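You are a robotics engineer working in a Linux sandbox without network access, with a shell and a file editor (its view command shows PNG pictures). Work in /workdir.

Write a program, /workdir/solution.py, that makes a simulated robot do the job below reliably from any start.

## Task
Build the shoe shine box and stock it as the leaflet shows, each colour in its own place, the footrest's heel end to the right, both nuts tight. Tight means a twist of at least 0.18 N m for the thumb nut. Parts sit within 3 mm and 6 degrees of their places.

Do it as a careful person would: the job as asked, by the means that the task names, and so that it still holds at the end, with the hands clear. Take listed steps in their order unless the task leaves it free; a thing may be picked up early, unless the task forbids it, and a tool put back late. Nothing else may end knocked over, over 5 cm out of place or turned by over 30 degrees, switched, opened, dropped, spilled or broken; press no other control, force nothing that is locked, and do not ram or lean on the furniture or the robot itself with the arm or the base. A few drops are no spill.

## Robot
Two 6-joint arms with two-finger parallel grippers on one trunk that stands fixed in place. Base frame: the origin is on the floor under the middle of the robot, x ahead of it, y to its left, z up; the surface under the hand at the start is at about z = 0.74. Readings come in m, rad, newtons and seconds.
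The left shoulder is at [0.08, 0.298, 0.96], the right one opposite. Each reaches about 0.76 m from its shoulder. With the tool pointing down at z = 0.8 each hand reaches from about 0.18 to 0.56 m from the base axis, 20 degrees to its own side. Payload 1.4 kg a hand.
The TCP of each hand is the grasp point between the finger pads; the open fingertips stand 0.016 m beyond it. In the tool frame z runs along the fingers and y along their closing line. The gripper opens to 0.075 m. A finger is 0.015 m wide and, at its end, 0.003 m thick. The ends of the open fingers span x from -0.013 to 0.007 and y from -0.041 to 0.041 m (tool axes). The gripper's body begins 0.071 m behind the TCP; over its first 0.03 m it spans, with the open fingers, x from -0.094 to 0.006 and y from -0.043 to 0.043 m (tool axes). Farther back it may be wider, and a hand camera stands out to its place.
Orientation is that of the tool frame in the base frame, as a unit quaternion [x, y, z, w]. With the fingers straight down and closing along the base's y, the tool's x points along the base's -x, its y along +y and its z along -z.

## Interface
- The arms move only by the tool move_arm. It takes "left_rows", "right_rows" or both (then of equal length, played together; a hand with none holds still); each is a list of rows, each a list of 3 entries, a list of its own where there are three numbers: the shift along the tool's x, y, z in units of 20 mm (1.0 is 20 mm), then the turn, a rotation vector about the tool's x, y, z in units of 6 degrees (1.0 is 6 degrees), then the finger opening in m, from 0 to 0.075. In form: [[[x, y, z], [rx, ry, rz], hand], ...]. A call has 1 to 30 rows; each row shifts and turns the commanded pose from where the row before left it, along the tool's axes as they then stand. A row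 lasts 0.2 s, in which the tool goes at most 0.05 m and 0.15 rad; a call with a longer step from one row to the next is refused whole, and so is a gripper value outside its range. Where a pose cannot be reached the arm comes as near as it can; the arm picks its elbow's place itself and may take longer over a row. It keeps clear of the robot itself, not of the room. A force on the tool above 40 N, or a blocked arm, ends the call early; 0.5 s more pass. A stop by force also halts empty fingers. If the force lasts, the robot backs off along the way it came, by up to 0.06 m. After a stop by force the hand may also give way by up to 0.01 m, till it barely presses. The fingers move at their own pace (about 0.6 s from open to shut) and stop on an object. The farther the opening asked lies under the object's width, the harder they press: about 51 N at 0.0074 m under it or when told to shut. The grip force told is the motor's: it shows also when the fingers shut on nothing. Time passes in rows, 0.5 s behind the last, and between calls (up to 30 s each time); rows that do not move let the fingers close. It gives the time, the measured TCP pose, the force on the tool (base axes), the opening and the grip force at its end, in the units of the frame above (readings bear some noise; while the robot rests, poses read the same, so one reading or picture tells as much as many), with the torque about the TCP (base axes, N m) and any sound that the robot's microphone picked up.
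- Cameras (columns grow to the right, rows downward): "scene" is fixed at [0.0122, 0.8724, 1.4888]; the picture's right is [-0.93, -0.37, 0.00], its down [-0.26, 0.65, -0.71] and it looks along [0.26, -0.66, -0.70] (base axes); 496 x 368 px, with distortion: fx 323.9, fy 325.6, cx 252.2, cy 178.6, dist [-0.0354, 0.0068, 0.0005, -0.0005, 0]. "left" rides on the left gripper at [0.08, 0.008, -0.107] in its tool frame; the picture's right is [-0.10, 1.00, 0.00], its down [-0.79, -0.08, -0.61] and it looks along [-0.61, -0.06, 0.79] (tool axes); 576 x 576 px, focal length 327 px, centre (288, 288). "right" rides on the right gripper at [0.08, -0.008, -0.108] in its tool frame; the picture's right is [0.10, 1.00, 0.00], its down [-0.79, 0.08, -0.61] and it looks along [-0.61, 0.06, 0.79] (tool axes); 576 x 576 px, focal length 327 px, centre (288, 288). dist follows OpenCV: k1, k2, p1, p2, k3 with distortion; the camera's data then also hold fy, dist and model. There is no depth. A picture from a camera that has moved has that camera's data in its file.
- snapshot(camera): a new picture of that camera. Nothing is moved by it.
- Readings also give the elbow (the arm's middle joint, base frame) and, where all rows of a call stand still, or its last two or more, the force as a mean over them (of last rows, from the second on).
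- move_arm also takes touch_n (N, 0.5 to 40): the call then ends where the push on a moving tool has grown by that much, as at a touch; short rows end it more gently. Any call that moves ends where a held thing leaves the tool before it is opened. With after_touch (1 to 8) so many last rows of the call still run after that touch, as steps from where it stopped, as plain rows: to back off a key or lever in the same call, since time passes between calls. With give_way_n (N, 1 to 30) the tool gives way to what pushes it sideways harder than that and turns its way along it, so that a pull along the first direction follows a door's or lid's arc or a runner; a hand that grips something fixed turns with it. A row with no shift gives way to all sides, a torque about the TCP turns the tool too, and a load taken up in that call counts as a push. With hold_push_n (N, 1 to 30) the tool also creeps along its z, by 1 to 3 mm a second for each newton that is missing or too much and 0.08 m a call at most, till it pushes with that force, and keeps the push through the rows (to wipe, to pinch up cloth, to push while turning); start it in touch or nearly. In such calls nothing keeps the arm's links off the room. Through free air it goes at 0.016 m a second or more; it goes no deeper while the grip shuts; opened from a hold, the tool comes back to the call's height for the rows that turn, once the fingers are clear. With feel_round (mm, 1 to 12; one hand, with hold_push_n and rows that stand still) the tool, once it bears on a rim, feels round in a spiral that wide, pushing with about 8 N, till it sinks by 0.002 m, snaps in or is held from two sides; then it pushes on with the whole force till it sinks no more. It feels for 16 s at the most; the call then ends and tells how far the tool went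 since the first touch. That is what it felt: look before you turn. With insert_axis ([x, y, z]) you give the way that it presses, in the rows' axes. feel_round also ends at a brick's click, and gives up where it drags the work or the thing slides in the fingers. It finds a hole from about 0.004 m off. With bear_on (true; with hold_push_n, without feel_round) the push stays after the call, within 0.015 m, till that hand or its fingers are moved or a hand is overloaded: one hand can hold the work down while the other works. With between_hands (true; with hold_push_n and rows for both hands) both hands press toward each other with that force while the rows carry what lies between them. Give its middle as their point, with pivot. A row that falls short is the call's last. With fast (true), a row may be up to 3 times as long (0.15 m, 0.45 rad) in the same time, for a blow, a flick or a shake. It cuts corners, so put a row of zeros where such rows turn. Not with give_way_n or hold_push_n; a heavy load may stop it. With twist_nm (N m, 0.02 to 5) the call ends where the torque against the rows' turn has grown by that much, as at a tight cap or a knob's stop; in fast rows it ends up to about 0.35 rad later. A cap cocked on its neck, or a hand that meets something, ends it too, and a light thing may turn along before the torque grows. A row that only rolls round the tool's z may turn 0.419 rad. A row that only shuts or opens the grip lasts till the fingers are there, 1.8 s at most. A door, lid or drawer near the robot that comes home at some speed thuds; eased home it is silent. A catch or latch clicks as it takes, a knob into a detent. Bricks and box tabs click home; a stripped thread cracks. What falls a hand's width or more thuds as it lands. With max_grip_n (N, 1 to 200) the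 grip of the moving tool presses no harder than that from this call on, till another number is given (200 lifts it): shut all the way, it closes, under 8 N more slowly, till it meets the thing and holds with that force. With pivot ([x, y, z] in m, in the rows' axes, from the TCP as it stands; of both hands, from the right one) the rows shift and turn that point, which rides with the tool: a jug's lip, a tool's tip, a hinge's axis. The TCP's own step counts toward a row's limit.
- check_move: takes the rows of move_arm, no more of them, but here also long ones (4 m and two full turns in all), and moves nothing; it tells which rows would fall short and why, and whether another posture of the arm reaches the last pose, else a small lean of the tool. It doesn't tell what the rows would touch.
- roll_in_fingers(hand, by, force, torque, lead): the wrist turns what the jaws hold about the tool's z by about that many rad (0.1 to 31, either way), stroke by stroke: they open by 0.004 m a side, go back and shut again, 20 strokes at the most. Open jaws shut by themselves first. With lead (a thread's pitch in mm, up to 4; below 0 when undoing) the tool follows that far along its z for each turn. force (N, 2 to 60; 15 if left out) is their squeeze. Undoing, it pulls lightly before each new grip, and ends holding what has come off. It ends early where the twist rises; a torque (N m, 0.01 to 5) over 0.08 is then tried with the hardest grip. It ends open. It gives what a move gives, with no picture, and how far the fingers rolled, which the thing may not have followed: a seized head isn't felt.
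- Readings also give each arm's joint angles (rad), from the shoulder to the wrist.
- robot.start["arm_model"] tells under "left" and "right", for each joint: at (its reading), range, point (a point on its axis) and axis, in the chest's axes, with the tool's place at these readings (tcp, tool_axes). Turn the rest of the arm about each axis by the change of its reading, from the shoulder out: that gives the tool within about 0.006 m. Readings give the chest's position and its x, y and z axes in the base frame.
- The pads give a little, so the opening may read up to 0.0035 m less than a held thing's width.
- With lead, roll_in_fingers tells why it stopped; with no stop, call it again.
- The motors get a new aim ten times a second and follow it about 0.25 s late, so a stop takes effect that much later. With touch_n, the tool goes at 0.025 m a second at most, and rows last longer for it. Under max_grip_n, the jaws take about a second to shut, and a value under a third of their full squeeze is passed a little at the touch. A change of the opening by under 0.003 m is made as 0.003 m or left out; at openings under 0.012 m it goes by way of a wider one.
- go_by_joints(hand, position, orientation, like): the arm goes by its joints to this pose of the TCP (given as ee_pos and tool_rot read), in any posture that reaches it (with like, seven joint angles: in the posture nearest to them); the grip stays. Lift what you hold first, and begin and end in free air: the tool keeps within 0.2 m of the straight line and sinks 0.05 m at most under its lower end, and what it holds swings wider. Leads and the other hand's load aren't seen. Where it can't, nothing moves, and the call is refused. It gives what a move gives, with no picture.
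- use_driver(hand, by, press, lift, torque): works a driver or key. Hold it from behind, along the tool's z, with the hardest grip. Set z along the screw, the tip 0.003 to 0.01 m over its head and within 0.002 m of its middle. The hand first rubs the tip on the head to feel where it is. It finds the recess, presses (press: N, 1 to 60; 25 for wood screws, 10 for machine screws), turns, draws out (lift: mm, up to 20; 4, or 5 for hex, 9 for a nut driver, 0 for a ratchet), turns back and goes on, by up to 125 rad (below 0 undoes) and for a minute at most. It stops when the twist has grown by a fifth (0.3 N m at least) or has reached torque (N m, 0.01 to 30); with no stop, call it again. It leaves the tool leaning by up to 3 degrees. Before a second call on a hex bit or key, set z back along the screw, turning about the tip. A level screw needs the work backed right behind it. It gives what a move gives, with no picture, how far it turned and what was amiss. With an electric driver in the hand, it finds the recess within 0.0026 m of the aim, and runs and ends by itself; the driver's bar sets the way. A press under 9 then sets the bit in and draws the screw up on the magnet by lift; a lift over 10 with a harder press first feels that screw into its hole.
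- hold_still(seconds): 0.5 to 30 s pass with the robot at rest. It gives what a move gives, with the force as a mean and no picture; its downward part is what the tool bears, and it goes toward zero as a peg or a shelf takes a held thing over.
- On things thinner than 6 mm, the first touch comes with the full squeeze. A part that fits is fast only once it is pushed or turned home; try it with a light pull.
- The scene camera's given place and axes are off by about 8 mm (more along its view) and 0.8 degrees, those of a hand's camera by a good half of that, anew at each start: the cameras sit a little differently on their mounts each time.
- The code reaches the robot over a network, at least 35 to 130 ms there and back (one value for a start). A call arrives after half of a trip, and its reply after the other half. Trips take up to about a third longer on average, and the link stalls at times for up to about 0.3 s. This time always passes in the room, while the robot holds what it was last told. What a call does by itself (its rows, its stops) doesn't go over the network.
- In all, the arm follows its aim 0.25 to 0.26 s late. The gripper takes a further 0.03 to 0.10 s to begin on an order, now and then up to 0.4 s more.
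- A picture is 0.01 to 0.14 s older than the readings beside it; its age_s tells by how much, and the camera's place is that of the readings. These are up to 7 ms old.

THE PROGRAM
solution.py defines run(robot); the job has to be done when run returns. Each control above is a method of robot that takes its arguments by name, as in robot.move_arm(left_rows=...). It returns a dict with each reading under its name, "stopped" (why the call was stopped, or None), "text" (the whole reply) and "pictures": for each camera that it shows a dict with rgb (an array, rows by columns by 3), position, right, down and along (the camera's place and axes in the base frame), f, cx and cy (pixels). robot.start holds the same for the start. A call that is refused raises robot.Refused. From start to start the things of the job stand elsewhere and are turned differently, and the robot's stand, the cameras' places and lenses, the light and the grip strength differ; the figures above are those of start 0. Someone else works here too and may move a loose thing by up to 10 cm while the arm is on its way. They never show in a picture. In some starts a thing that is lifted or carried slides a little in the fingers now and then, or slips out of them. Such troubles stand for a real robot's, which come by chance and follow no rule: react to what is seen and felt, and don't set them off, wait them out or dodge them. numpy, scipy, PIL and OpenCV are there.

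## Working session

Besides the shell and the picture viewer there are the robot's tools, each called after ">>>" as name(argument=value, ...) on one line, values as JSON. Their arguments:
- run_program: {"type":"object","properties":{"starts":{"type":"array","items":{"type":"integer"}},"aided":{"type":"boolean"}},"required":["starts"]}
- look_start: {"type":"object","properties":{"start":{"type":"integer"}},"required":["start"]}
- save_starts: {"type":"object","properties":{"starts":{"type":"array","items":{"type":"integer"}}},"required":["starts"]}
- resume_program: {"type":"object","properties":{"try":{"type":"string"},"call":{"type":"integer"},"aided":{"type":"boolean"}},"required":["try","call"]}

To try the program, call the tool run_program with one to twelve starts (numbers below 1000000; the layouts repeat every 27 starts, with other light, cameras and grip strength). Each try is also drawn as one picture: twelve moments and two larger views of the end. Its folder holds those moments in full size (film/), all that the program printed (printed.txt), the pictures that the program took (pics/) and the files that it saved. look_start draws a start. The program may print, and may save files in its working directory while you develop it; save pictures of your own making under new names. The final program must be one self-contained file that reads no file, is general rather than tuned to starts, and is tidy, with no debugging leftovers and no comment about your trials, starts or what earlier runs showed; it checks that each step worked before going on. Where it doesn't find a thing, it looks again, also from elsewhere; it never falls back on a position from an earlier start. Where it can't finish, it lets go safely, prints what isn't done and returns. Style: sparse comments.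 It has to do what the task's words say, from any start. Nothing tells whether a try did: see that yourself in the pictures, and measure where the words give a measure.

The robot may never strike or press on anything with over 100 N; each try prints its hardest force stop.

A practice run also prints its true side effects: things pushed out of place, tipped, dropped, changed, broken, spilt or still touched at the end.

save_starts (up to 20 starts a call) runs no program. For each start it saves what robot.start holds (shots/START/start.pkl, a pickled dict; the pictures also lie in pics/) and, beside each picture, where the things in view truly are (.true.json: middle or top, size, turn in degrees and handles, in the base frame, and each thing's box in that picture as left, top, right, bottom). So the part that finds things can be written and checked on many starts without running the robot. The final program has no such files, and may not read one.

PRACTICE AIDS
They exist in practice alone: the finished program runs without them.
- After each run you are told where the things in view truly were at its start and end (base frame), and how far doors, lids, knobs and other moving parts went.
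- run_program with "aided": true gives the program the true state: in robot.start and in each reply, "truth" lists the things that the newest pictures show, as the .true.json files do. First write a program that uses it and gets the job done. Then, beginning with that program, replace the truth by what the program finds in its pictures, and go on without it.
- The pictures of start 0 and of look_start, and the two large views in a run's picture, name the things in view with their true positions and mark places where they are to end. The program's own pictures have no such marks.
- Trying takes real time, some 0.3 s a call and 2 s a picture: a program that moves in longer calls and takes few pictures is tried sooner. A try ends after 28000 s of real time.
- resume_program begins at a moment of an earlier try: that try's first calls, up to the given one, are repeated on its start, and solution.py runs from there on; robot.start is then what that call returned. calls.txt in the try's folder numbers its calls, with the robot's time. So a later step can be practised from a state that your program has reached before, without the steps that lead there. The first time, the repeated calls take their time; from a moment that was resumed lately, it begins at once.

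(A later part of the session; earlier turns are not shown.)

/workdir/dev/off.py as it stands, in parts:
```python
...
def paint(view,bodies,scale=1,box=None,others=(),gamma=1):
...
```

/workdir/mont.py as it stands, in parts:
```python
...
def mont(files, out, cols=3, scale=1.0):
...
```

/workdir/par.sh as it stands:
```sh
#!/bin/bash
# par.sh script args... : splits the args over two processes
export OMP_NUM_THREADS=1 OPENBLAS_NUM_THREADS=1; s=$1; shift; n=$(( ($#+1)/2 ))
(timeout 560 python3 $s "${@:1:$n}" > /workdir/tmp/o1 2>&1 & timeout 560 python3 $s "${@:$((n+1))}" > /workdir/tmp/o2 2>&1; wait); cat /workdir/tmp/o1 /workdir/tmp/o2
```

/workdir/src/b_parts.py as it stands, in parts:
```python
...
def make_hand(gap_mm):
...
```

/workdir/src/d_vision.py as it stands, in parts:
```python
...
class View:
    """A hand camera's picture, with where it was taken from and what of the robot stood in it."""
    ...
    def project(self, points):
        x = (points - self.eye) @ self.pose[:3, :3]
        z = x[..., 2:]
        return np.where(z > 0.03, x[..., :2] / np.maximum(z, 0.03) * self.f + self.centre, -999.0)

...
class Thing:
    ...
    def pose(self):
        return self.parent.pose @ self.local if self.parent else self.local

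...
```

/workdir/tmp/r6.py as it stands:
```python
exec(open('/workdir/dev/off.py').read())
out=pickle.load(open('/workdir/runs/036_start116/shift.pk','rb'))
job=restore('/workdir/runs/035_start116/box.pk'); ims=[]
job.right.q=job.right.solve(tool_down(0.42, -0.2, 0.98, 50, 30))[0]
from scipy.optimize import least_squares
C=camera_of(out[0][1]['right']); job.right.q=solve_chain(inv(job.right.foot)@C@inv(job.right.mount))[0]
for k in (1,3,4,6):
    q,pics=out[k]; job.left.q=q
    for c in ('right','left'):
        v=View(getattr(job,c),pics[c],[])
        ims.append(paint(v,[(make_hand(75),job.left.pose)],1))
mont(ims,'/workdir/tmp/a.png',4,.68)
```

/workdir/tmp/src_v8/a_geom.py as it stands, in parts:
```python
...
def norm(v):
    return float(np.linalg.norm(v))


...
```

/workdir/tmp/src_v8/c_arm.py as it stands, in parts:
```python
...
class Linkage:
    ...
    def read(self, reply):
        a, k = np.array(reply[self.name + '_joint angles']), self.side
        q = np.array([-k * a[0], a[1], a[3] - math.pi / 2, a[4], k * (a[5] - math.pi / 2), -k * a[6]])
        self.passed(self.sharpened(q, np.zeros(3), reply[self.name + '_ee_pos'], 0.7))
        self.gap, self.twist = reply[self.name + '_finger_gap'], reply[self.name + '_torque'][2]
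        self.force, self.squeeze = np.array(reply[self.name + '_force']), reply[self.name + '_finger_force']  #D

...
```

View /workdir/tmp/a.png

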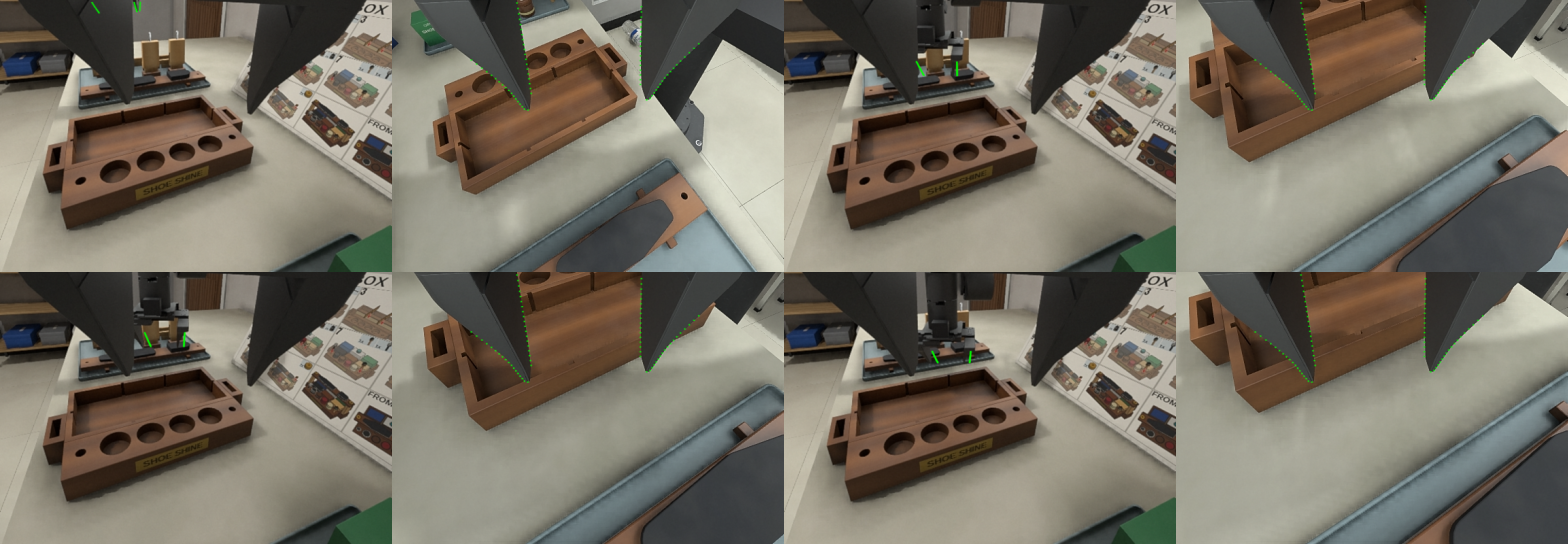

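```bash
cd /workdir && export OMP_NUM_THREADS=1 OPENBLAS_NUM_THREADS=1; python3 - <<'E'
s=open('/workdir/tmp/r6.py').read().split('for k in (1,3,4,6)')[0]+'''
for k in (3,4,6):
    q,pics=out[k]; job.left.q=q; v=View(job.right,pics['right'],[]); H,W=v.rgb.shape[:2]
    u=v.project(job.left.pose[None,:3,3])[0]; x,y=int(W-u[0]),int(H-u[1]); print(norm(job.left.pose[:3,3]-v.eye)/v.f*1e3,'mm/px')
    ims.append(paint(v,[(make_hand(75),job.left.pose)],4,(x-60,y-50,x+60,y+30),gamma=.55))
mont(ims,'/workdir/tmp/a.png',3,1)
'''
open('/workdir/tmp/r6b.py','w').write(s)
E
python3 tmp/r6b.py
```

```text
1.5503082489673927 mm/px
1.5481744217005289 mm/px
1.5995503254337824 mm/px
```

View /workdir/tmp/a.png

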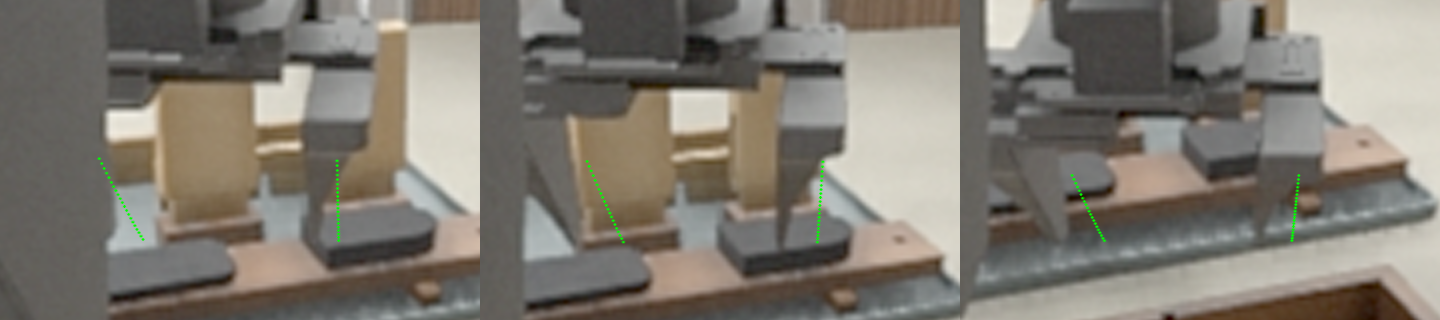

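```bash
cd /workdir; ls; wc -l src/*.py; cat mk.sh; cat dev/head.py; cat dev/full.py; diff -r src tmp/src_v8 | head -80
```

```text
__pycache__
crop.py
dev
lg.sh
mk.sh
mont.py
par.sh
pics
plot.py
runs
shots
solution.py
src
start0
tmp
vp.py
vw.py
   266 src/a_geom.py
   240 src/b_parts.py
   152 src/c_arm.py
   363 src/d_vision.py
   138 src/e_motion.py
   472 src/f_world.py
   465 src/g_plan.py
   338 src/h_job.py
   354 src/i_job.py
    11 src/z_run.py
  2799 total
#!/bin/sh
cd /workdir; cat src/[a-z]_*.py dev/head.py "$@" > solution.py; python3 -m py_compile solution.py && wc -l solution.py


import pickle, time, os, sys, json
np.set_printoptions(precision=1, suppress=True, linewidth=200)
LOG = open('log.txt', 'w'); T0 = time.time(); CALLS = [0, 0.0]
def log(*a):
    print(f'[{CALLS[0]}]', *[(f'{x:.1f}' if isinstance(x, float) else (np.round(x, 1) if isinstance(x, np.ndarray) else x)) for x in a], file=LOG, flush=True)
class Spy:
    def __init__(s, robot): s.r = robot; s.start = robot.start; s.Refused = robot.Refused; s.truth = robot.start.get('truth'); s.last = None
    def __getattr__(s, name):
        f = getattr(s.r, name)
        def g(**k):
            CALLS[0] += 1
            out = f(**k)
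            if out.get('truth'): s.truth = out['truth']
            if name != 'snapshot':
                s.last = out
                extra = [l for l in out['text'].split('\n') if l and not re.match(r'(clock|left_|right_|chest|truth|\w+ joints allow)', l)]
                if extra: log('  said', name, ' | '.join(extra)[:330])
            return out
        return g
class Pk(pickle.Pickler):
    def persistent_id(s, o):
        if isinstance(o, Spy): return 'robot'
        if isinstance(o, type) and globals().get(o.__name__) is o and o.__module__ == Spy.__module__: return o.__name__
def save(name, obj):
    with open(name + '.pk', 'wb') as f: Pk(f).dump((CALLS[0], obj))
    log('saved', name, f'{time.time() - T0:.0f}s cpu {time.process_time():.0f}s')
def restore(path, robot):
    u = pickle.Unpickler(open(path, 'rb'))
    class U(pickle.Unpickler):
        def persistent_load(s, k): return robot if k == 'robot' else globals()[k]
    CALLS[0], obj = U(open(path, 'rb')).load()
    return obj
def _lean(s):
    return {k: v for k, v in s.__dict__.items() if k not in ('light', 'edge_distance', 'cells', 'open_air')}
def _fat(s, d):
    s.__dict__.update(d); s.light = cv2.GaussianBlur(LINEAR[s.rgb], (0, 0), 0.7)
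View.__getstate__, View.__setstate__ = _lean, _fat
import re, traceback
def excuse():
    e = sys.exc_info()[1]
    return str(e) if isinstance(e, Trouble) else traceback.format_exc()
STATES = open('states.pk', 'wb')
_picture = World.picture
def _pictured(s, arm, *a, **k):
    v = _picture(s, arm, *a, **k)
    all_ = s.arms + s.things
    pickle.dump((CALLS[0], arm.name, [(x.q, x.slack, x.errors.copy(), x.gap, x.opening) for x in s.arms],
                 [(t.name, t.colour, t.local, None if t.parent is None else all_.index(t.parent), getattr(t, 'seat', None)) for t in s.things], s.belief.P), STATES); STATES.flush()
    return v
World.picture = _pictured
import threading
def watchdog(seconds):
    t = threading.Timer(seconds, lambda: (log('WATCHDOG'), os._exit(1))); t.daemon = True; t.start()
_run = run
def run(robot):
    watchdog(9000)
    _run(Spy(robot)); print(CALLS[0], 'calls', f'{time.time() - T0:.0f}s')
diff -r src/b_parts.py tmp/src_v8/b_parts.py
235c235
< def make_trunk(margin_mm):
---
> def make_trunk():
237c237
<     s.block(-100, 170 + margin_mm, -375, 375, 800, 865 + 2.5 * margin_mm, edges=False)
---
>     s.block(-100, 182, -375, 375, 800, 895, edges=False)
diff -r src/d_vision.py tmp/src_v8/d_vision.py
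62c62
<         return [(make_hand(round(self.gap / MM)), self.tool, -1.2 * MM)] * hand + self.far_arm + [(make_trunk(0), np.eye(4), 0)]
---
>         return [(make_hand(round(self.gap / MM)), self.tool, -1.2 * MM)] * hand + self.far_arm + [(make_trunk(), np.eye(4), 0)]
diff -r src/f_world.py tmp/src_v8/f_world.py
65c65
<         self.holds, self.misses, self.unsure, self.stayed = [], [], False, False
---
>         self.holds, self.misses, self.unsure = [], [], False
diff -r src/g_plan.py tmp/src_v8/g_plan.py
92c92
<         return [(t.shape, t.pose) for t in self.known(*but)] + [(make_trunk(12), np.eye(4))] + fence
---
>         return [(t.shape, t.pose) for t in self.known(*but)] + [(make_trunk(), np.eye(4))] + fence
diff -r src/h_job.py tmp/src_v8/h_job.py
103d102
<                 part.stayed = norm(apply(part.pose, part.shape.middle) - around) < 0.006
125,126c124
<         stayed, part.stayed = part.stayed, False
<         if not self.track(view, part, 0.5, part.doubt(6, 1, 1 if part.upright else 4, 5) + part.lengthwise(part.pose)) and not stayed:
---
>         if not self.track(view, part, 0.5, part.doubt(6, 1, 1 if part.upright else 4, 5) + part.lengthwise(part.pose)):
```

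```bash
cd /workdir; export OMP_NUM_THREADS=1 OPENBLAS_NUM_THREADS=1; ./mk.sh dev/full.py; (timeout 550 ./par.sh dev/mock.py 035_start118 035_start116 2>&1 | tail -20 | cut -c1-200)
```

```text
2858 solution.py
035_start118
stroke left 19 0.0
stroke right 19 0.0
469 calls 779 s 12 cpu
035_start116
stroke left 19 0.0
stroke right 19 0.0
547 calls 896 s 18 cpu
```

```bash
cd /workdir; grep -n "log(\|save(\|#D\|CALLS\|excuse\|json" src/*.py | cut -c1-210; python3 -c "import pyflakes" ; python3 -c "import pycodestyle"
```

```text
src/c_arm.py:98:        self.force, self.squeeze = np.array(reply[self.name + '_force']), reply[self.name + '_finger_force']  #D
src/d_vision.py:137:        cell = ((np.log(self.light / self.arm.white + 0.015) @ TONES - TONE_LOW) / TONE_STEP).astype(np.int32)
src/d_vision.py:166:        return np.dstack([np.log(0.2 + cv2.GaussianBlur(like, (0, 0), 1.2)) * weight, weight])
src/e_motion.py:121:            log('glide', learn and json.dumps([self.name, self.held and self.held.kind, round(self.load, 3), *[np.round(x * 1e3, 1).tolist() for x in (self.q, run, reads[-1] - self.q, self.b
src/f_world.py:170:        log('track', view.arm.name, thing.name, f'q {match.quality:.2f} n {match.count:.0f} s {match.surprise:.0f}', match.nudge * 1e3)
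src/f_world.py:202:            log('REFIT', thing.name, f'q {stay.quality:.2f} -> {best.quality:.2f}', offset(best.pose, thing.pose) * 1e3)
src/f_world.py:330:        log('grounded', np.array(lifts) * 1e3, [f'{m.quality:.2f}' for m in fits])
src/f_world.py:366:                log('find', part.name, f'{score:.2f} q {match.quality:.2f} n {match.count:.0f} tint {tint:.2f} m {merit:.2f}', match.pose[:3, 3] * 1e3, match.pose[:3, 2], yaw_of(match.pose) /
src/f_world.py:384:        log('RECHECK', part.name, f'{stay.quality:.2f} {moved.quality:.2f} n {stay.count:.0f}', offset(moved.pose, stay.pose) * 1e3)
src/f_world.py:417:                log('box', view.arm.name, f'q {match.quality:.2f} n {match.count:.0f}', match.pose[:3, 3] * 1e3, yaw_of(match.pose) / DEG)
src/f_world.py:435:                    log('tray', f'q {match.quality:.2f} n {match.count:.0f}', match.pose[:3, 3] * 1e3, yaw_of(match.pose) / DEG)
src/f_world.py:456:        log('leaflet', f'q {match.quality:.2f} n {match.count:.0f}', (inv(self.aisle) @ match.pose)[:3, 3] * 1e3, match.nudge[3:] / DEG)
src/f_world.py:469:        fit = np.log([[0.02 + self.tint(p, p.pose, views, colour) for _, colour in labels] for p in parts])
src/f_world.py:470:        log('colours', kind, np.exp(fit).round(2).tolist())
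src/h_job.py:100:            save(f'seek{CALLS[0]}', (self, views, part))
src/h_job.py:135:        log('at push', offset(arm.pose, moved @ tools[0]) * 1e3, part.pose[:3, 3] * 1e3, yaw_of(part.pose) / DEG)
src/h_job.py:137:        log('push end', offset(arm.pose, moved @ tools[-2]) * 1e3, arm.force)
src/h_job.py:141:        log('pushed', part.local is not None and offset(part.pose, moved @ poses[-1]) * 1e3)
src/h_job.py:152:        log('at grasp', part.name, miss * 1e3)
src/h_job.py:155:            log('again', offset(arm.pose, tool) * 1e3)
src/h_job.py:158:        log('gripped', arm.gap * 1e3, arm.squeeze, offset(arm.pose, tool) * 1e3)
src/h_job.py:171:        log('box off', d * 1e3)
src/h_job.py:177:        log('path', len(path), free * 1e3, arm.name, k // 14, k % 14, count)
src/h_job.py:185:                log('dragged', offset(end, arm.pose) * 1e3, arm.force)
src/h_job.py:209:        log('in hand', offset(part.local @ leg.grasp, np.eye(4)) * 1e3)
src/h_job.py:315:        log('taking', offset(taker.pose, part.pose @ grasp) * 1e3)
src/h_job.py:317:        log('taken', taker.gap * 1e3, giver.gap * 1e3)
src/i_job.py:67:            log('  inch', miss * 1e3, above * 1e3, step * 1e3)
src/i_job.py:81:            log('  sunk', above * 1e3)
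src/i_job.py:113:            log('low', error() * 1e3, *[apply(m.local, STUD) * 1e3 for m in mates if m.kind == 'upright'])
src/i_job.py:115:            log('tried', error() * 1e3, arm.force)
src/i_job.py:119:                    log('wriggled', error() * 1e3, arm.force)
src/i_job.py:128:                    log('down', error() * 1e3, arm.force)
src/i_job.py:133:            log('seen', error() * 1e3)
src/i_job.py:138:                log('touched', error() * 1e3)
src/i_job.py:149:                log('PUSH', push[3:], part.name, push[0].name, push[1][0, :3, 3] * 1e3, push[0].solve(push[1][0])[0] / DEG, offset(push[2][-1], push[2][0]) * 1e3)
src/i_job.py:152:                log('PLAN', part.name, leg.merit, leg.arm.name, leg.grasp[:3, 3] * 1e3, leg.width * 1e3, math.acos(-leg.grasp[2, 2]) / DEG, leg.skew, leg.spot is not None and leg.spot[:3, 3] * 
src/i_job.py:156:            log('PLAN none')
src/i_job.py:199:            log('RESULT', part.name, part.local is not None and self.error(part, seat @ leg.twin) * 1e3)
src/i_job.py:213:                log('TROUBLE', what, excuse())
src/i_job.py:226:        save(f's{CALLS[0]}', self)
src/i_job.py:257:        log('nut at', offset(nut.pose, hole) * 1e3)
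src/i_job.py:269:            log('snug', offset(arm.pose, start) * 1e3, (arm.aim - arm.q) * 1e3, arm.twist * 1e3, arm.force)
src/i_job.py:276:        log('stroke', arm.name, len(tools), math.acos(-tools[0][2, 2]) / DEG)
src/i_job.py:290:            log('turned', k, reached, height * 1e3, arm.gap * 1e3, offset(arm.pose, tools[reached]) * 1e3, arm.twist * 1e3)
src/i_job.py:298:                log('TIGHT')
src/i_job.py:332:        save('box', self)Traceback (most recent call last):
  File "<string>", line 1, in <module>
    import pyflakes
ModuleNotFoundError: No module named 'pyflakes'
Traceback (most recent call last):
  File "<string>", line 1, in <module>
    import pycodestyle
ModuleNotFoundError: No module named 'pycodestyle'
```

```bash
cd /workdir; cat > dev/final.py <<'EOF'
import ast, glob, sys, re, builtins, collections
text = ''.join(open(f).read() for f in sorted(glob.glob('/workdir/src/[a-z]_*.py')))
def is_debug(n):
    if isinstance(n, ast.Expr) and isinstance(n.value, ast.Call) and isinstance(n.value.func, ast.Name) and n.value.func.id in ('log', 'save'): return True
    return False
lines = text.split('\n'); drop = set()
for n in ast.walk(ast.parse(text)):
    if is_debug(n): drop |= set(range(n.lineno - 1, n.end_lineno))
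    for field in ('body', 'orelse'):
        b = getattr(n, field, None)
        if isinstance(b, list) and b and all(is_debug(x) for x in b): print('EMPTY BLOCK', b[0].lineno, lines[b[0].lineno - 1])
text = '\n'.join(l for i, l in enumerate(lines) if i not in drop and '#D' not in l)
out = sys.argv[1] if len(sys.argv) > 1 else '/workdir/solution.py'
open(out, 'w').write(text)
tree = ast.parse(text); lines = text.split('\n')
print(len(lines), 'lines; longest', max(map(len, lines)), '; over 150:', sum(len(l) > 150 for l in lines))
loads = collections.Counter(); attrs = collections.Counter(); stores = set(); astores = set(); defs = set()
for n in ast.walk(tree):
    if isinstance(n, ast.Name): (loads.update([n.id]) if isinstance(n.ctx, ast.Load) else stores.add(n.id))
    if isinstance(n, ast.Attribute): (attrs.update([n.attr]) if isinstance(n.ctx, ast.Load) else astores.add(n.attr))
    if isinstance(n, (ast.FunctionDef, ast.ClassDef)): defs.add(n.name)
    if isinstance(n, ast.arg): stores.add(n.arg)
    if isinstance(n, ast.ExceptHandler) and n.name: stores.add(n.name)
    if isinstance(n, (ast.Import, ast.ImportFrom)):
        for a in n.names: defs.add((a.asname or a.name).split('.')[0])
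print('undefined', [k for k in loads if k not in stores | defs and not hasattr(builtins, k)])
print('unused defs', [k for k in defs if not loads[k] and not attrs[k] and not k.startswith('__')])
print('unread attrs', [k for k in astores if not attrs[k]])
top = {t.id for n in tree.body if isinstance(n, ast.Assign) for x in n.targets for t in ast.walk(x) if isinstance(t, ast.Name)}
print('unused constants', [k for k in top if not loads[k]])
for f in ast.walk(tree):
    if isinstance(f, ast.FunctionDef):
        l = {n.id for n in ast.walk(f) if isinstance(n, ast.Name) and isinstance(n.ctx, ast.Load)}
        s = {n.id for n in ast.walk(f) if isinstance(n, ast.Name) and isinstance(n.ctx, ast.Store)} | {a.arg for a in f.args.args}
        u = [k for k in s - l if k not in ('_', 'self')]
        if u: print('unused in', f.name, u)
EOF
python3 dev/final.py tmp/final.py; grep -n "#" tmp/final.py | cut -c1-190 | head -70; grep -c '"""' tmp/final.py
```

```text
2756 lines; longest 155 ; over 150: 5
undefined []
unused defs []
unread attrs []
unused constants []
unused in move_box ['free']
unused in tighten ['k']
19:# ---------------------------------------------------------------- frames
113:# ---------------------------------------------------------------- shapes
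269:# ---------------------------------------------------------------- the kit
440:# ---------------------------------------------------------------- the robot's body
442:# Sections of a finger: z, x of its back edge, y of its inner face and of its outer face.
509:# ---------------------------------------------------------------- arm geometry
660:# ---------------------------------------------------------------- pictures
665:# Colours as logarithms, relative to the table's: brightness, red over blue, and green over both.
1023:# ---------------------------------------------------------------- moving an arm
1160:# ---------------------------------------------------------------- what stands where
1186:# For each kind: its shape, its turns of symmetry, the squeeze that it bears and its grasps.
1201:# Where a part that has fallen over can be pinched from any side: x, z, the axis across, the width, and the fingertips' depth.
1331:            # The size of a small thing in the picture tells little of its distance.
1518:                # The leaflet's print is easily taken for a part in front of it.
1623:# ---------------------------------------------------------------- planning
1628:# By how many degrees of lean and yaw the jaws may miss being square; shutting them squares the part.
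1932:            # The tip slips over the top, and must not come so near its edge that the block tips over.
2088:# ---------------------------------------------------------------- handling
2307:        # A hand's own camera sees a divider edge on.
2413:# ---------------------------------------------------------------- the job
2415:# The leaflet's steps as (part, x, y, z, yaw, height of the rim that it passes), in the box's frame; in mm and degrees.
2684:                # It binds above the footrest: ease it back rather than force the thread.
124
```

```bash
cd /workdir; cat src/h_job.py
```

```text
# ---------------------------------------------------------------- handling

def patch(pose, x0, x1, y0, y1, step=0.05):
    return apply(pose, np.array([(x, y, 0.03) for x in np.arange(x0, x1 + 0.001, step) for y in np.arange(y0, y1 + 0.001, step)]))


class Handler(Planner):
    def go(self, arm, path, pace, **options):
        stopped = arm.glide(path, pace, **options)
        if stopped:
            raise Trouble(f'the {arm.name} arm was stopped: {stopped}')

    def travel(self, arm, angles, opening=None, wary=()):
        """Go by a free way, with the fingers at the narrower of their old and new openings."""
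        change = 0 if opening is None else opening - arm.opening
        if change < 0:
            arm.grip(opening)
        self.go(arm, self.route(arm, angles, wary), 0.034)
        if change > 0:
            arm.grip(opening)

    def slide(self, arm, *poses, pace=0.02, **options):
        self.go(arm, arm.line(*poses), pace, **options)

    def rise(self, arm, height):
        self.slide(arm, arm.tool_at(self.lifted(arm, arm.angles, height)), pace=0.025)

    def park(self, arm):
        home = arm.solve(tool_down(0.25, 0.44 * arm.side, 1.02, 20 * arm.side, 8))[0]
        if np.abs(home - arm.angles).max() > 0.1:
            self.travel(arm, home)

    def overlook(self, arm, points, views, count, near=0.33):
        self.park(self.other(arm))
        for _ in range(count):
            self.travel(arm, self.lookout(arm, points, views, near), None if arm.held else OPEN)
            views.append(self.picture(arm))
            for thing in [self.box] + self.trays if self.surveyed else ():
                self.track(views[-1], thing)

    def survey(self):
        views = []
        for arm in self.arms:
            arm.anchor()
            self.belief.reset(arm.hand.span, spread(0.2, 0.2, 0.05, 0.05))
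        for _ in range(3):
            for arm in self.arms:
                own = [v for v in views if v.arm is arm]
                self.overlook(arm, patch(flat(0, 0.1 * arm.side, TABLE), 0.3, 0.65, -0.3, 0.3), own, 4, 0.5)
                arm.white = table_colour(own)
                views += own[-4:]
            if self.find_box(views):
                self.revisit(views, [self.box])
                if self.find_trays(views):
                    break
        else:
            raise Trouble('the box and the trays were not found')
        for arm, tray in zip(self.arms[::-1], self.trays[::-1]):
            self.overlook(arm, patch(tray.pose, -0.2, 0.3, -0.15, 0.15), views, 4)
        self.calibrate(views)
        for _ in range(3):
            self.find_parts(views)
            for arm in self.arms if any(p.local is None for p in self.parts) else ():
                self.overlook(arm, patch(self.aisle, -0.15, 0.35, *sorted((0, 0.6 * arm.side))), views, 3)
        self.surveyed = True
        return views

    def find_parts(self, views):
        missing = [p for p in self.parts if p.local is None]
        for part in missing * 2:
            if part.local is None:
                self.find(part, views, (self.aisle, -0.19, 0.42, -0.65, 0.65))
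        for kind in {'brush', 'jar'} & {p.kind for p in missing}:
            self.tell_colours(kind, views)

    def lose(self, part):
        part.last, part.seat = apply(part.pose, part.shape.middle), None
        if part.holder:
            part.holder.held = None
        part.parent = part.local = None

    def review(self, views, around, *but):
        """Find anew the loose parts around a point that no longer fit the pictures."""
        near = [p for p in self.known(*but) if p in self.parts and p.seat is None and not p.holder and norm((p.pose[:3, 3] - around)[:2]) < 0.18]
        for part in sorted(near, key=lambda p: -p.shape.reach):
            pose, base = part.pose, part.parent
            if not self.recheck(part, views) and not self.find_near(part, views, apply(pose, part.shape.middle), 0.07):
                self.put(part, pose, part.doubt(2, 1, 1, 2), base)

    def seek(self, part):
        """Look for a part around where it last was, farther and farther out."""
        around, views = self.aisle[:3, 3] if part.last is None else part.last, []
        arms = sorted(self.arms, key=lambda arm: norm(around - arm.stand[:3, 3]))
        for reach, count in ((0.05, 1), (0.09, 2), (0.2, 2), (0.3, 2)):
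            for arm in arms[:count]:
                self.overlook(arm, patch(flat(*around[:2], TABLE), *(-1.6 * reach, 1.6 * reach) * 2, 0.4 * reach), views, 4 - count // 2, 0.24)
            found = self.find_near(part, views, around, reach)
            save(f'seek{CALLS[0]}', (self, views, part))
            self.review(views, around, part)
            if found:
                part.stayed = norm(apply(part.pose, part.shape.middle) - around) < 0.006
                return
        raise Lost(f'the {part.name} was not found')

    def seek_box(self):
        views = []
        for arm in self.arms * 2:
            self.overlook(arm, patch(self.box.pose, -0.2, 0.2, -0.15, 0.15), views, 2, 0.4)
            if self.track(views[-1], self.box, 0.65, spread(4, 0, 0, 2)) or (self.find_box(views) and self.track(views[-1], self.box)):
                return
        raise Lost('the box was not found')

    def approach(self, arm, part, tool, opening):
        """Go above the tool's pose and look at the part from there; tells how far above."""
        self.park(self.other(arm))
        top = apply(part.pose, part.shape.skin)[:, 2].max()
        hover = max(0.04, top - tool[2, 3] + 0.035)
        zone = make_zone(round(100 + part.shape.reach / MM), round((top - TABLE) / MM - 10)), flat(*part.pose[:2, 3], TABLE)
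        self.travel(arm, self.lifted(arm, arm.solve(tool)[0], hover), opening, [zone])
        view = self.picture(arm)
        for thing in self.trays + [self.box] * (part is not self.box):
            self.track(view, thing)
        stayed, part.stayed = part.stayed, False
        if not self.track(view, part, 0.5, part.doubt(6, 1, 1 if part.upright else 4, 5) + part.lengthwise(part.pose)) and not stayed:
            self.seek_box() if part is self.box else self.lose(part)
            raise Trouble(f'the {part.name} is not where it was')
        return hover

    def push(self, part, arm, tools, poses, bearing=0.0):
        hover = self.approach(arm, part, tools[0], 0)
        moved = flat(*part.pose[:2, 3], 0, offset(part.pose, poses[0])[5]) @ flat(*-poses[0, :2, 3], 0)
        self.slide(arm, raised(moved @ tools[0], 0.6 * hover), moved @ tools[0])
        log('at push', offset(arm.pose, moved @ tools[0]) * 1e3, part.pose[:3, 3] * 1e3, yaw_of(part.pose) / DEG)
        self.slide(arm, *moved @ tools[1:], moved @ tools[-2], pace=0.008, learn=False, bearing=bearing)
        log('push end', offset(arm.pose, moved @ tools[-2]) * 1e3, arm.force)
        self.put(part, moved @ poses[-1], part.doubt(5, 0.5, 0.5, 6))
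        self.rise(arm, hover)
        self.see_landed(self.picture(arm), part, moved @ poses)
        log('pushed', part.local is not None and offset(part.pose, moved @ poses[-1]) * 1e3)

    def grasp(self, arm, part, grasp, width, skew=(0, 0)):
        opening = opening_for(width, PICK_GAP, skew)
        hover = self.approach(arm, part, skewed(part.pose @ grasp, *skew), opening)
        tool = skewed(part.pose @ grasp, *skew)
        if arm.solve(tool)[1] < 0.005:
            raise Trouble(f'the {part.name} is too far off for this grasp')
        shallow = apply(tool, TIP * EZ)[2] - self.ground(tool[:2, 3]) < 0.002 and part.kind != 'nut'
        self.slide(arm, raised(tool, 0.6 * hover), raised(tool, -0.002 * shallow))
        miss = offset(arm.pose, tool)
        log('at grasp', part.name, miss * 1e3)
        if 0.003 < norm(miss[:3]) < 0.008 or (part.kind == 'nut' and norm(miss[:3]) > 0.002):
            self.slide(arm, raised(tool, 0.006), tool, pace=0.008)
            log('again', offset(arm.pose, tool) * 1e3)
        if norm(offset(arm.pose, tool)[:3]) < 0.008:
            arm.grip(0, max_grip_n=part.squeeze)
        log('gripped', arm.gap * 1e3, arm.squeeze, offset(arm.pose, tool) * 1e3)
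        if arm.opening or not -min(0.005, width / 2) < arm.gap - width < 0.005:
            arm.anchor()
            arm.grip(opening)
            self.rise(arm, hover)
            part.misses.append(tool[:3, 3])
            self.seek_box() if part is self.box else self.lose(part)
            raise Trouble(f'the {part.name} was missed')

    def move_box(self):
        """Slide the box to where both arms reach it."""
        goal, (grasps, widths, _) = self.box_berth(), self.box.usual
        d = offset(goal, self.box.pose)
        log('box off', d * 1e3)
        if norm(d[:3]) < 0.012 and abs(d[5]) < 4 * DEG:
            self.berth = self.box.pose
            return True
        path, free = self.box_path(goal, self.floor_plan(self.box, *self.cargo, front=BRINK))
        arm, k, count = self.box_grip(path)
        log('path', len(path), free * 1e3, arm.name, k // 14, k % 14, count)
        self.grasp(arm, self.box, grasps[k], widths[k])
        if norm(offset(path[0], self.box.pose)[:3]) < 0.015:
            hold = inv(self.box.pose) @ arm.pose
            stopped = arm.glide(arm.solve(path[1:count] @ hold)[0], 0.016, learn=False)
            aim = end = path[count - 1] @ hold
            for _ in range(3):
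                d = offset(end, arm.pose) * (1, 1, 0, 0, 0, 1)
                log('dragged', offset(end, arm.pose) * 1e3, arm.force)
                if stopped or norm(d[:3]) > 0.04 or (norm(d[:3]) < 0.004 and abs(d[5]) < 1.5 * DEG):
                    break
                aim = nudged(aim, d)
                stopped = arm.glide(arm.line(aim), 0.016, learn=False)
            arm.anchor()
            pose = arm.pose @ inv(hold)
            self.put(self.box, flat(*pose[:2, 3], TABLE, yaw_of(pose)), spread(6, 0, 0, 3))
        arm.grip(widths[k] + PICK_GAP)
        self.rise(arm, 0.07)
        if not self.track(self.picture(arm), self.box, slack=spread(15, 0, 0, 8)):
            self.seek_box()

    def take_hold(self, arm, part, grasp, scale):
        slip = offset(inv(arm.pose) @ part.pose @ grasp, np.eye(4)) * (1, 0, 1, 0, 1, 0)
        self.put(part, arm.pose @ nudged(np.eye(4), slip) @ inv(grasp), np.zeros((6, 6)), arm)
        arm.held, part.seat, part.holds, part.unsure = part, None, [part.local], False
        self.loosen_in_hand(part, scale)

    def pick(self, part, leg):
        self.grasp(leg.arm, part, leg.grasp, leg.width, leg.skew)
        self.take_hold(leg.arm, part, leg.grasp, 2 if any(leg.skew) or not part.upright else 1)
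        self.rise(leg.arm, 0.04)
        self.follow(self.picture(leg.arm), part)
        log('in hand', offset(part.local @ leg.grasp, np.eye(4)) * 1e3)

    def loosen_in_hand(self, part, scale):
        M = moved_to(part.local[:3, 3], PAD * EZ)
        self.belief.widen(part.span, M @ np.diag([1.2 * MM, 0.3 * MM, 1.2 * MM, 0.4 * DEG, 1.5 * DEG, 0.5 * DEG]) ** 2 @ M.T * scale ** 2)

    def follow(self, view, part):
        """Fit a held part, which may have slid or swung in the fingers; tells whether it fits, or None if it is hidden."""
        arm = part.holder
        if arm.gap < 0.002:
            raise Trouble(f'the {part.name} slipped out')
        tool, own, holds = arm.pose, view.arm is arm, part.holds + [part.local]
        pads, across = apply(tool, PAD * EZ), tool[:3, 1]

        def handicap(pose):
            slips = [offset(pose @ inv(hold) @ frame(PAD * EZ), tool @ frame(PAD * EZ)) for hold in holds]
            return min(15 * max(norm(d[:3]) - 0.009, 0) + max(norm(d[3:]) - 0.1, 0.25 * norm(d[3:])) for d in slips)

        down, leans = across * across[2] - EZ, (0, -4, 4, -8, 8) if part.kind == 'dauber' else (0,)
        starts = [frame(pads + down * sink, turn((across * swing + cross(across, down) * lean) * DEG)) @ frame(-pads) @ part.pose
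                  for sink in (0, 0.007, 0.014) for swing in (-18, -9, 0, 9, 18) for lean in leans[:1 if sink else 5]]
        starts += [tool @ hold for hold in part.holds]
        M = moved_to(part.pose[:3, 3], pads) @ np.kron(np.eye(2), tool[:3, :3])
        S = M @ np.diag([3.5 * MM, 0.4 * MM, 3.5 * MM, 1 * DEG, 4 * DEG, 1 * DEG]) ** 2 @ M.T
        # A hand's own camera sees a divider edge on.
        S += 2 * part.lengthwise(part.pose) * (part.kind in DIVIDERS)
        moved = not (own and part.kind in DIVIDERS) and self.refit(view, part, starts, S, handicap)
        fits = self.track(view, part, 0.4)
        part.holds, part.unsure = holds if moved else part.holds, own and (part.unsure or moved or fits is False)
        return fits

    def observe(self, arm, mates=(), strained=False, across=False):
        """Look at the held part and the box; tells whether the box is where it was."""
        view, part = self.picture(arm, strained), arm.held
        seen = self.track(view, self.box, 0.45, spread(2, 0, 0, 1))
        for thing in self.trays + list(mates):
            self.track(view, thing)
        fits = self.follow(view, part)
        if seen is not False and (across or part.unsure) and not self.look_across(part, mates) and fits is False:
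            part.local = part.holds[0]
            raise Trouble(f'the {part.name} has shifted in the fingers')
        return seen

    def side_view(self, arm, part, face):
        self.travel(arm, self.lookout(arm, apply(part.pose, part.shape.skin[:30]), [], 0.16, face), OPEN)
        return self.picture(arm)

    def look_across(self, part, mates):
        """Let the other hand's camera tell what the holder's hardly can: how far off the part is, and how it is tilted."""
        arm, fits = self.other(part.holder), None
        with suppress(Trouble):
            view = self.side_view(arm, part, part.holder.pose[:3, 1])
            if (seen := self.track(view, self.box, 0.7)) is False:
                self.belief.shake(arm, 20)
                seen = self.track(view, self.box, 0.5)
            if seen is not False:
                for thing in self.trays + list(mates):
                    self.track(view, thing)
                fits = self.follow(view, part)
        self.park(arm)
        return fits

    def see_landed(self, view, part, landings):
        """See whether the part stayed where it was let go, or sank to one of the landings."""
        before = part.pose
        if self.track(view, self.box, 0.45, spread(2, 0, 0, 1)) is False and part.parent is self.box:
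            return self.seek_box()
        for tray in self.trays:
            self.track(view, tray)
        self.refit(view, part, part.pose @ inv(before) @ landings, part.doubt(1, 1, 1, 1))
        if self.track(view, part, 0.5, part.doubt(3, 3, 2, 3)) is False:
            self.lose(part)

    def release(self, part, base, landings):
        arm, drop = part.holder, landings[0][2, 3] - part.pose[2, 3]
        down = abs(drop) < 0.0045
        self.put(part, raised(part.pose, drop * down), part.doubt(1.5, 0.6 if down else 1.5, 1.5, 1.5), base)
        arm.held, bodies, width = None, self.obstacles(arm, part), arm.gap
        gaps = [g for g in (0.02, 0.014, 0.01) if self.clearance(arm, arm.angles[None], bodies, min(width + g, OPEN))[0] > 0.0012]
        arm.grip(width + (gaps + [FREE_GAP])[0])
        self.rise(arm, max(0.035, apply(part.pose, part.shape.skin)[:, 2].max() - arm.pose[2, 3] + 0.03))
        self.see_landed(self.picture(arm), part, landings)
        if part.kind in DIVIDERS and part.parent is self.box:
            self.loosen(part, spread(0.3, 1, 0.5, 0))
            self.see_landed(self.side_view(arm, part, part.pose[:3, 1]), part, landings)

    def put_down(self, part, spot):
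        arm = part.holder
        self.travel(arm, self.lifted(arm, arm.solve(raised(spot, 0.005) @ inv(part.local))[0], 0.028))
        try:
            self.observe(arm)
        except Trouble:
            if arm.gap < 0.002:
                raise
        self.slide(arm, raised(spot, 0.008) @ inv(part.local), raised(spot, -0.003) @ inv(part.local), pace=0.008)
        arm.anchor()
        self.release(part, None, [spot])

    def hand_over(self, part, leg):
        giver, (_, taker, grasp, width) = leg.arm, leg.taker[:4]
        self.travel(giver, giver.solve(leg.spot @ leg.grasp)[0])
        self.follow(self.picture(giver), part)
        self.travel(taker, taker.solve(part.pose @ grasp @ frame(-0.04 * EZ))[0], width + PICK_GAP)
        if self.track(self.picture(taker), part, 0.45, part.doubt(3, 3, 2, 2)) is False or giver.gap < 0.002:
            raise Trouble(f'the {part.name} is not where it should be held')
        self.slide(taker, part.pose @ grasp @ frame(-0.025 * EZ), part.pose @ grasp, pace=0.012)
        log('taking', offset(taker.pose, part.pose @ grasp) * 1e3)
        taker.grip(0, max_grip_n=part.squeeze)
        log('taken', taker.gap * 1e3, giver.gap * 1e3)
        if not -min(0.005, width / 2) < taker.gap - width < 0.005:
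            taker.grip(width + PICK_GAP)
            self.slide(taker, taker.pose @ frame(-0.04 * EZ))
            raise Trouble(f'the {part.name} was missed')
        self.take_hold(taker, part, grasp, 2.5)
        giver.held = None
        giver.grip(giver.gap + 0.008)
        self.slide(giver, giver.pose @ frame(-0.04 * EZ), pace=0.012)
        self.park(giver)
        self.follow(self.picture(taker), part)

    def regain(self):
        """After trouble: stop pushing, see what is still held and get clear."""
        for arm in self.arms:
            arm.anchor()
            if arm.held and arm.gap < 0.002:
                self.lose(arm.held)
            if not arm.held and not arm.opening:
                arm.grip(arm.gap + PICK_GAP)
            if self.clearance(arm, arm.angles[None], self.obstacles(arm))[0] < 0.012:
                arm.glide(arm.line(arm.tool_at(self.lifted(arm, arm.angles, 0.045))), 0.015)
```

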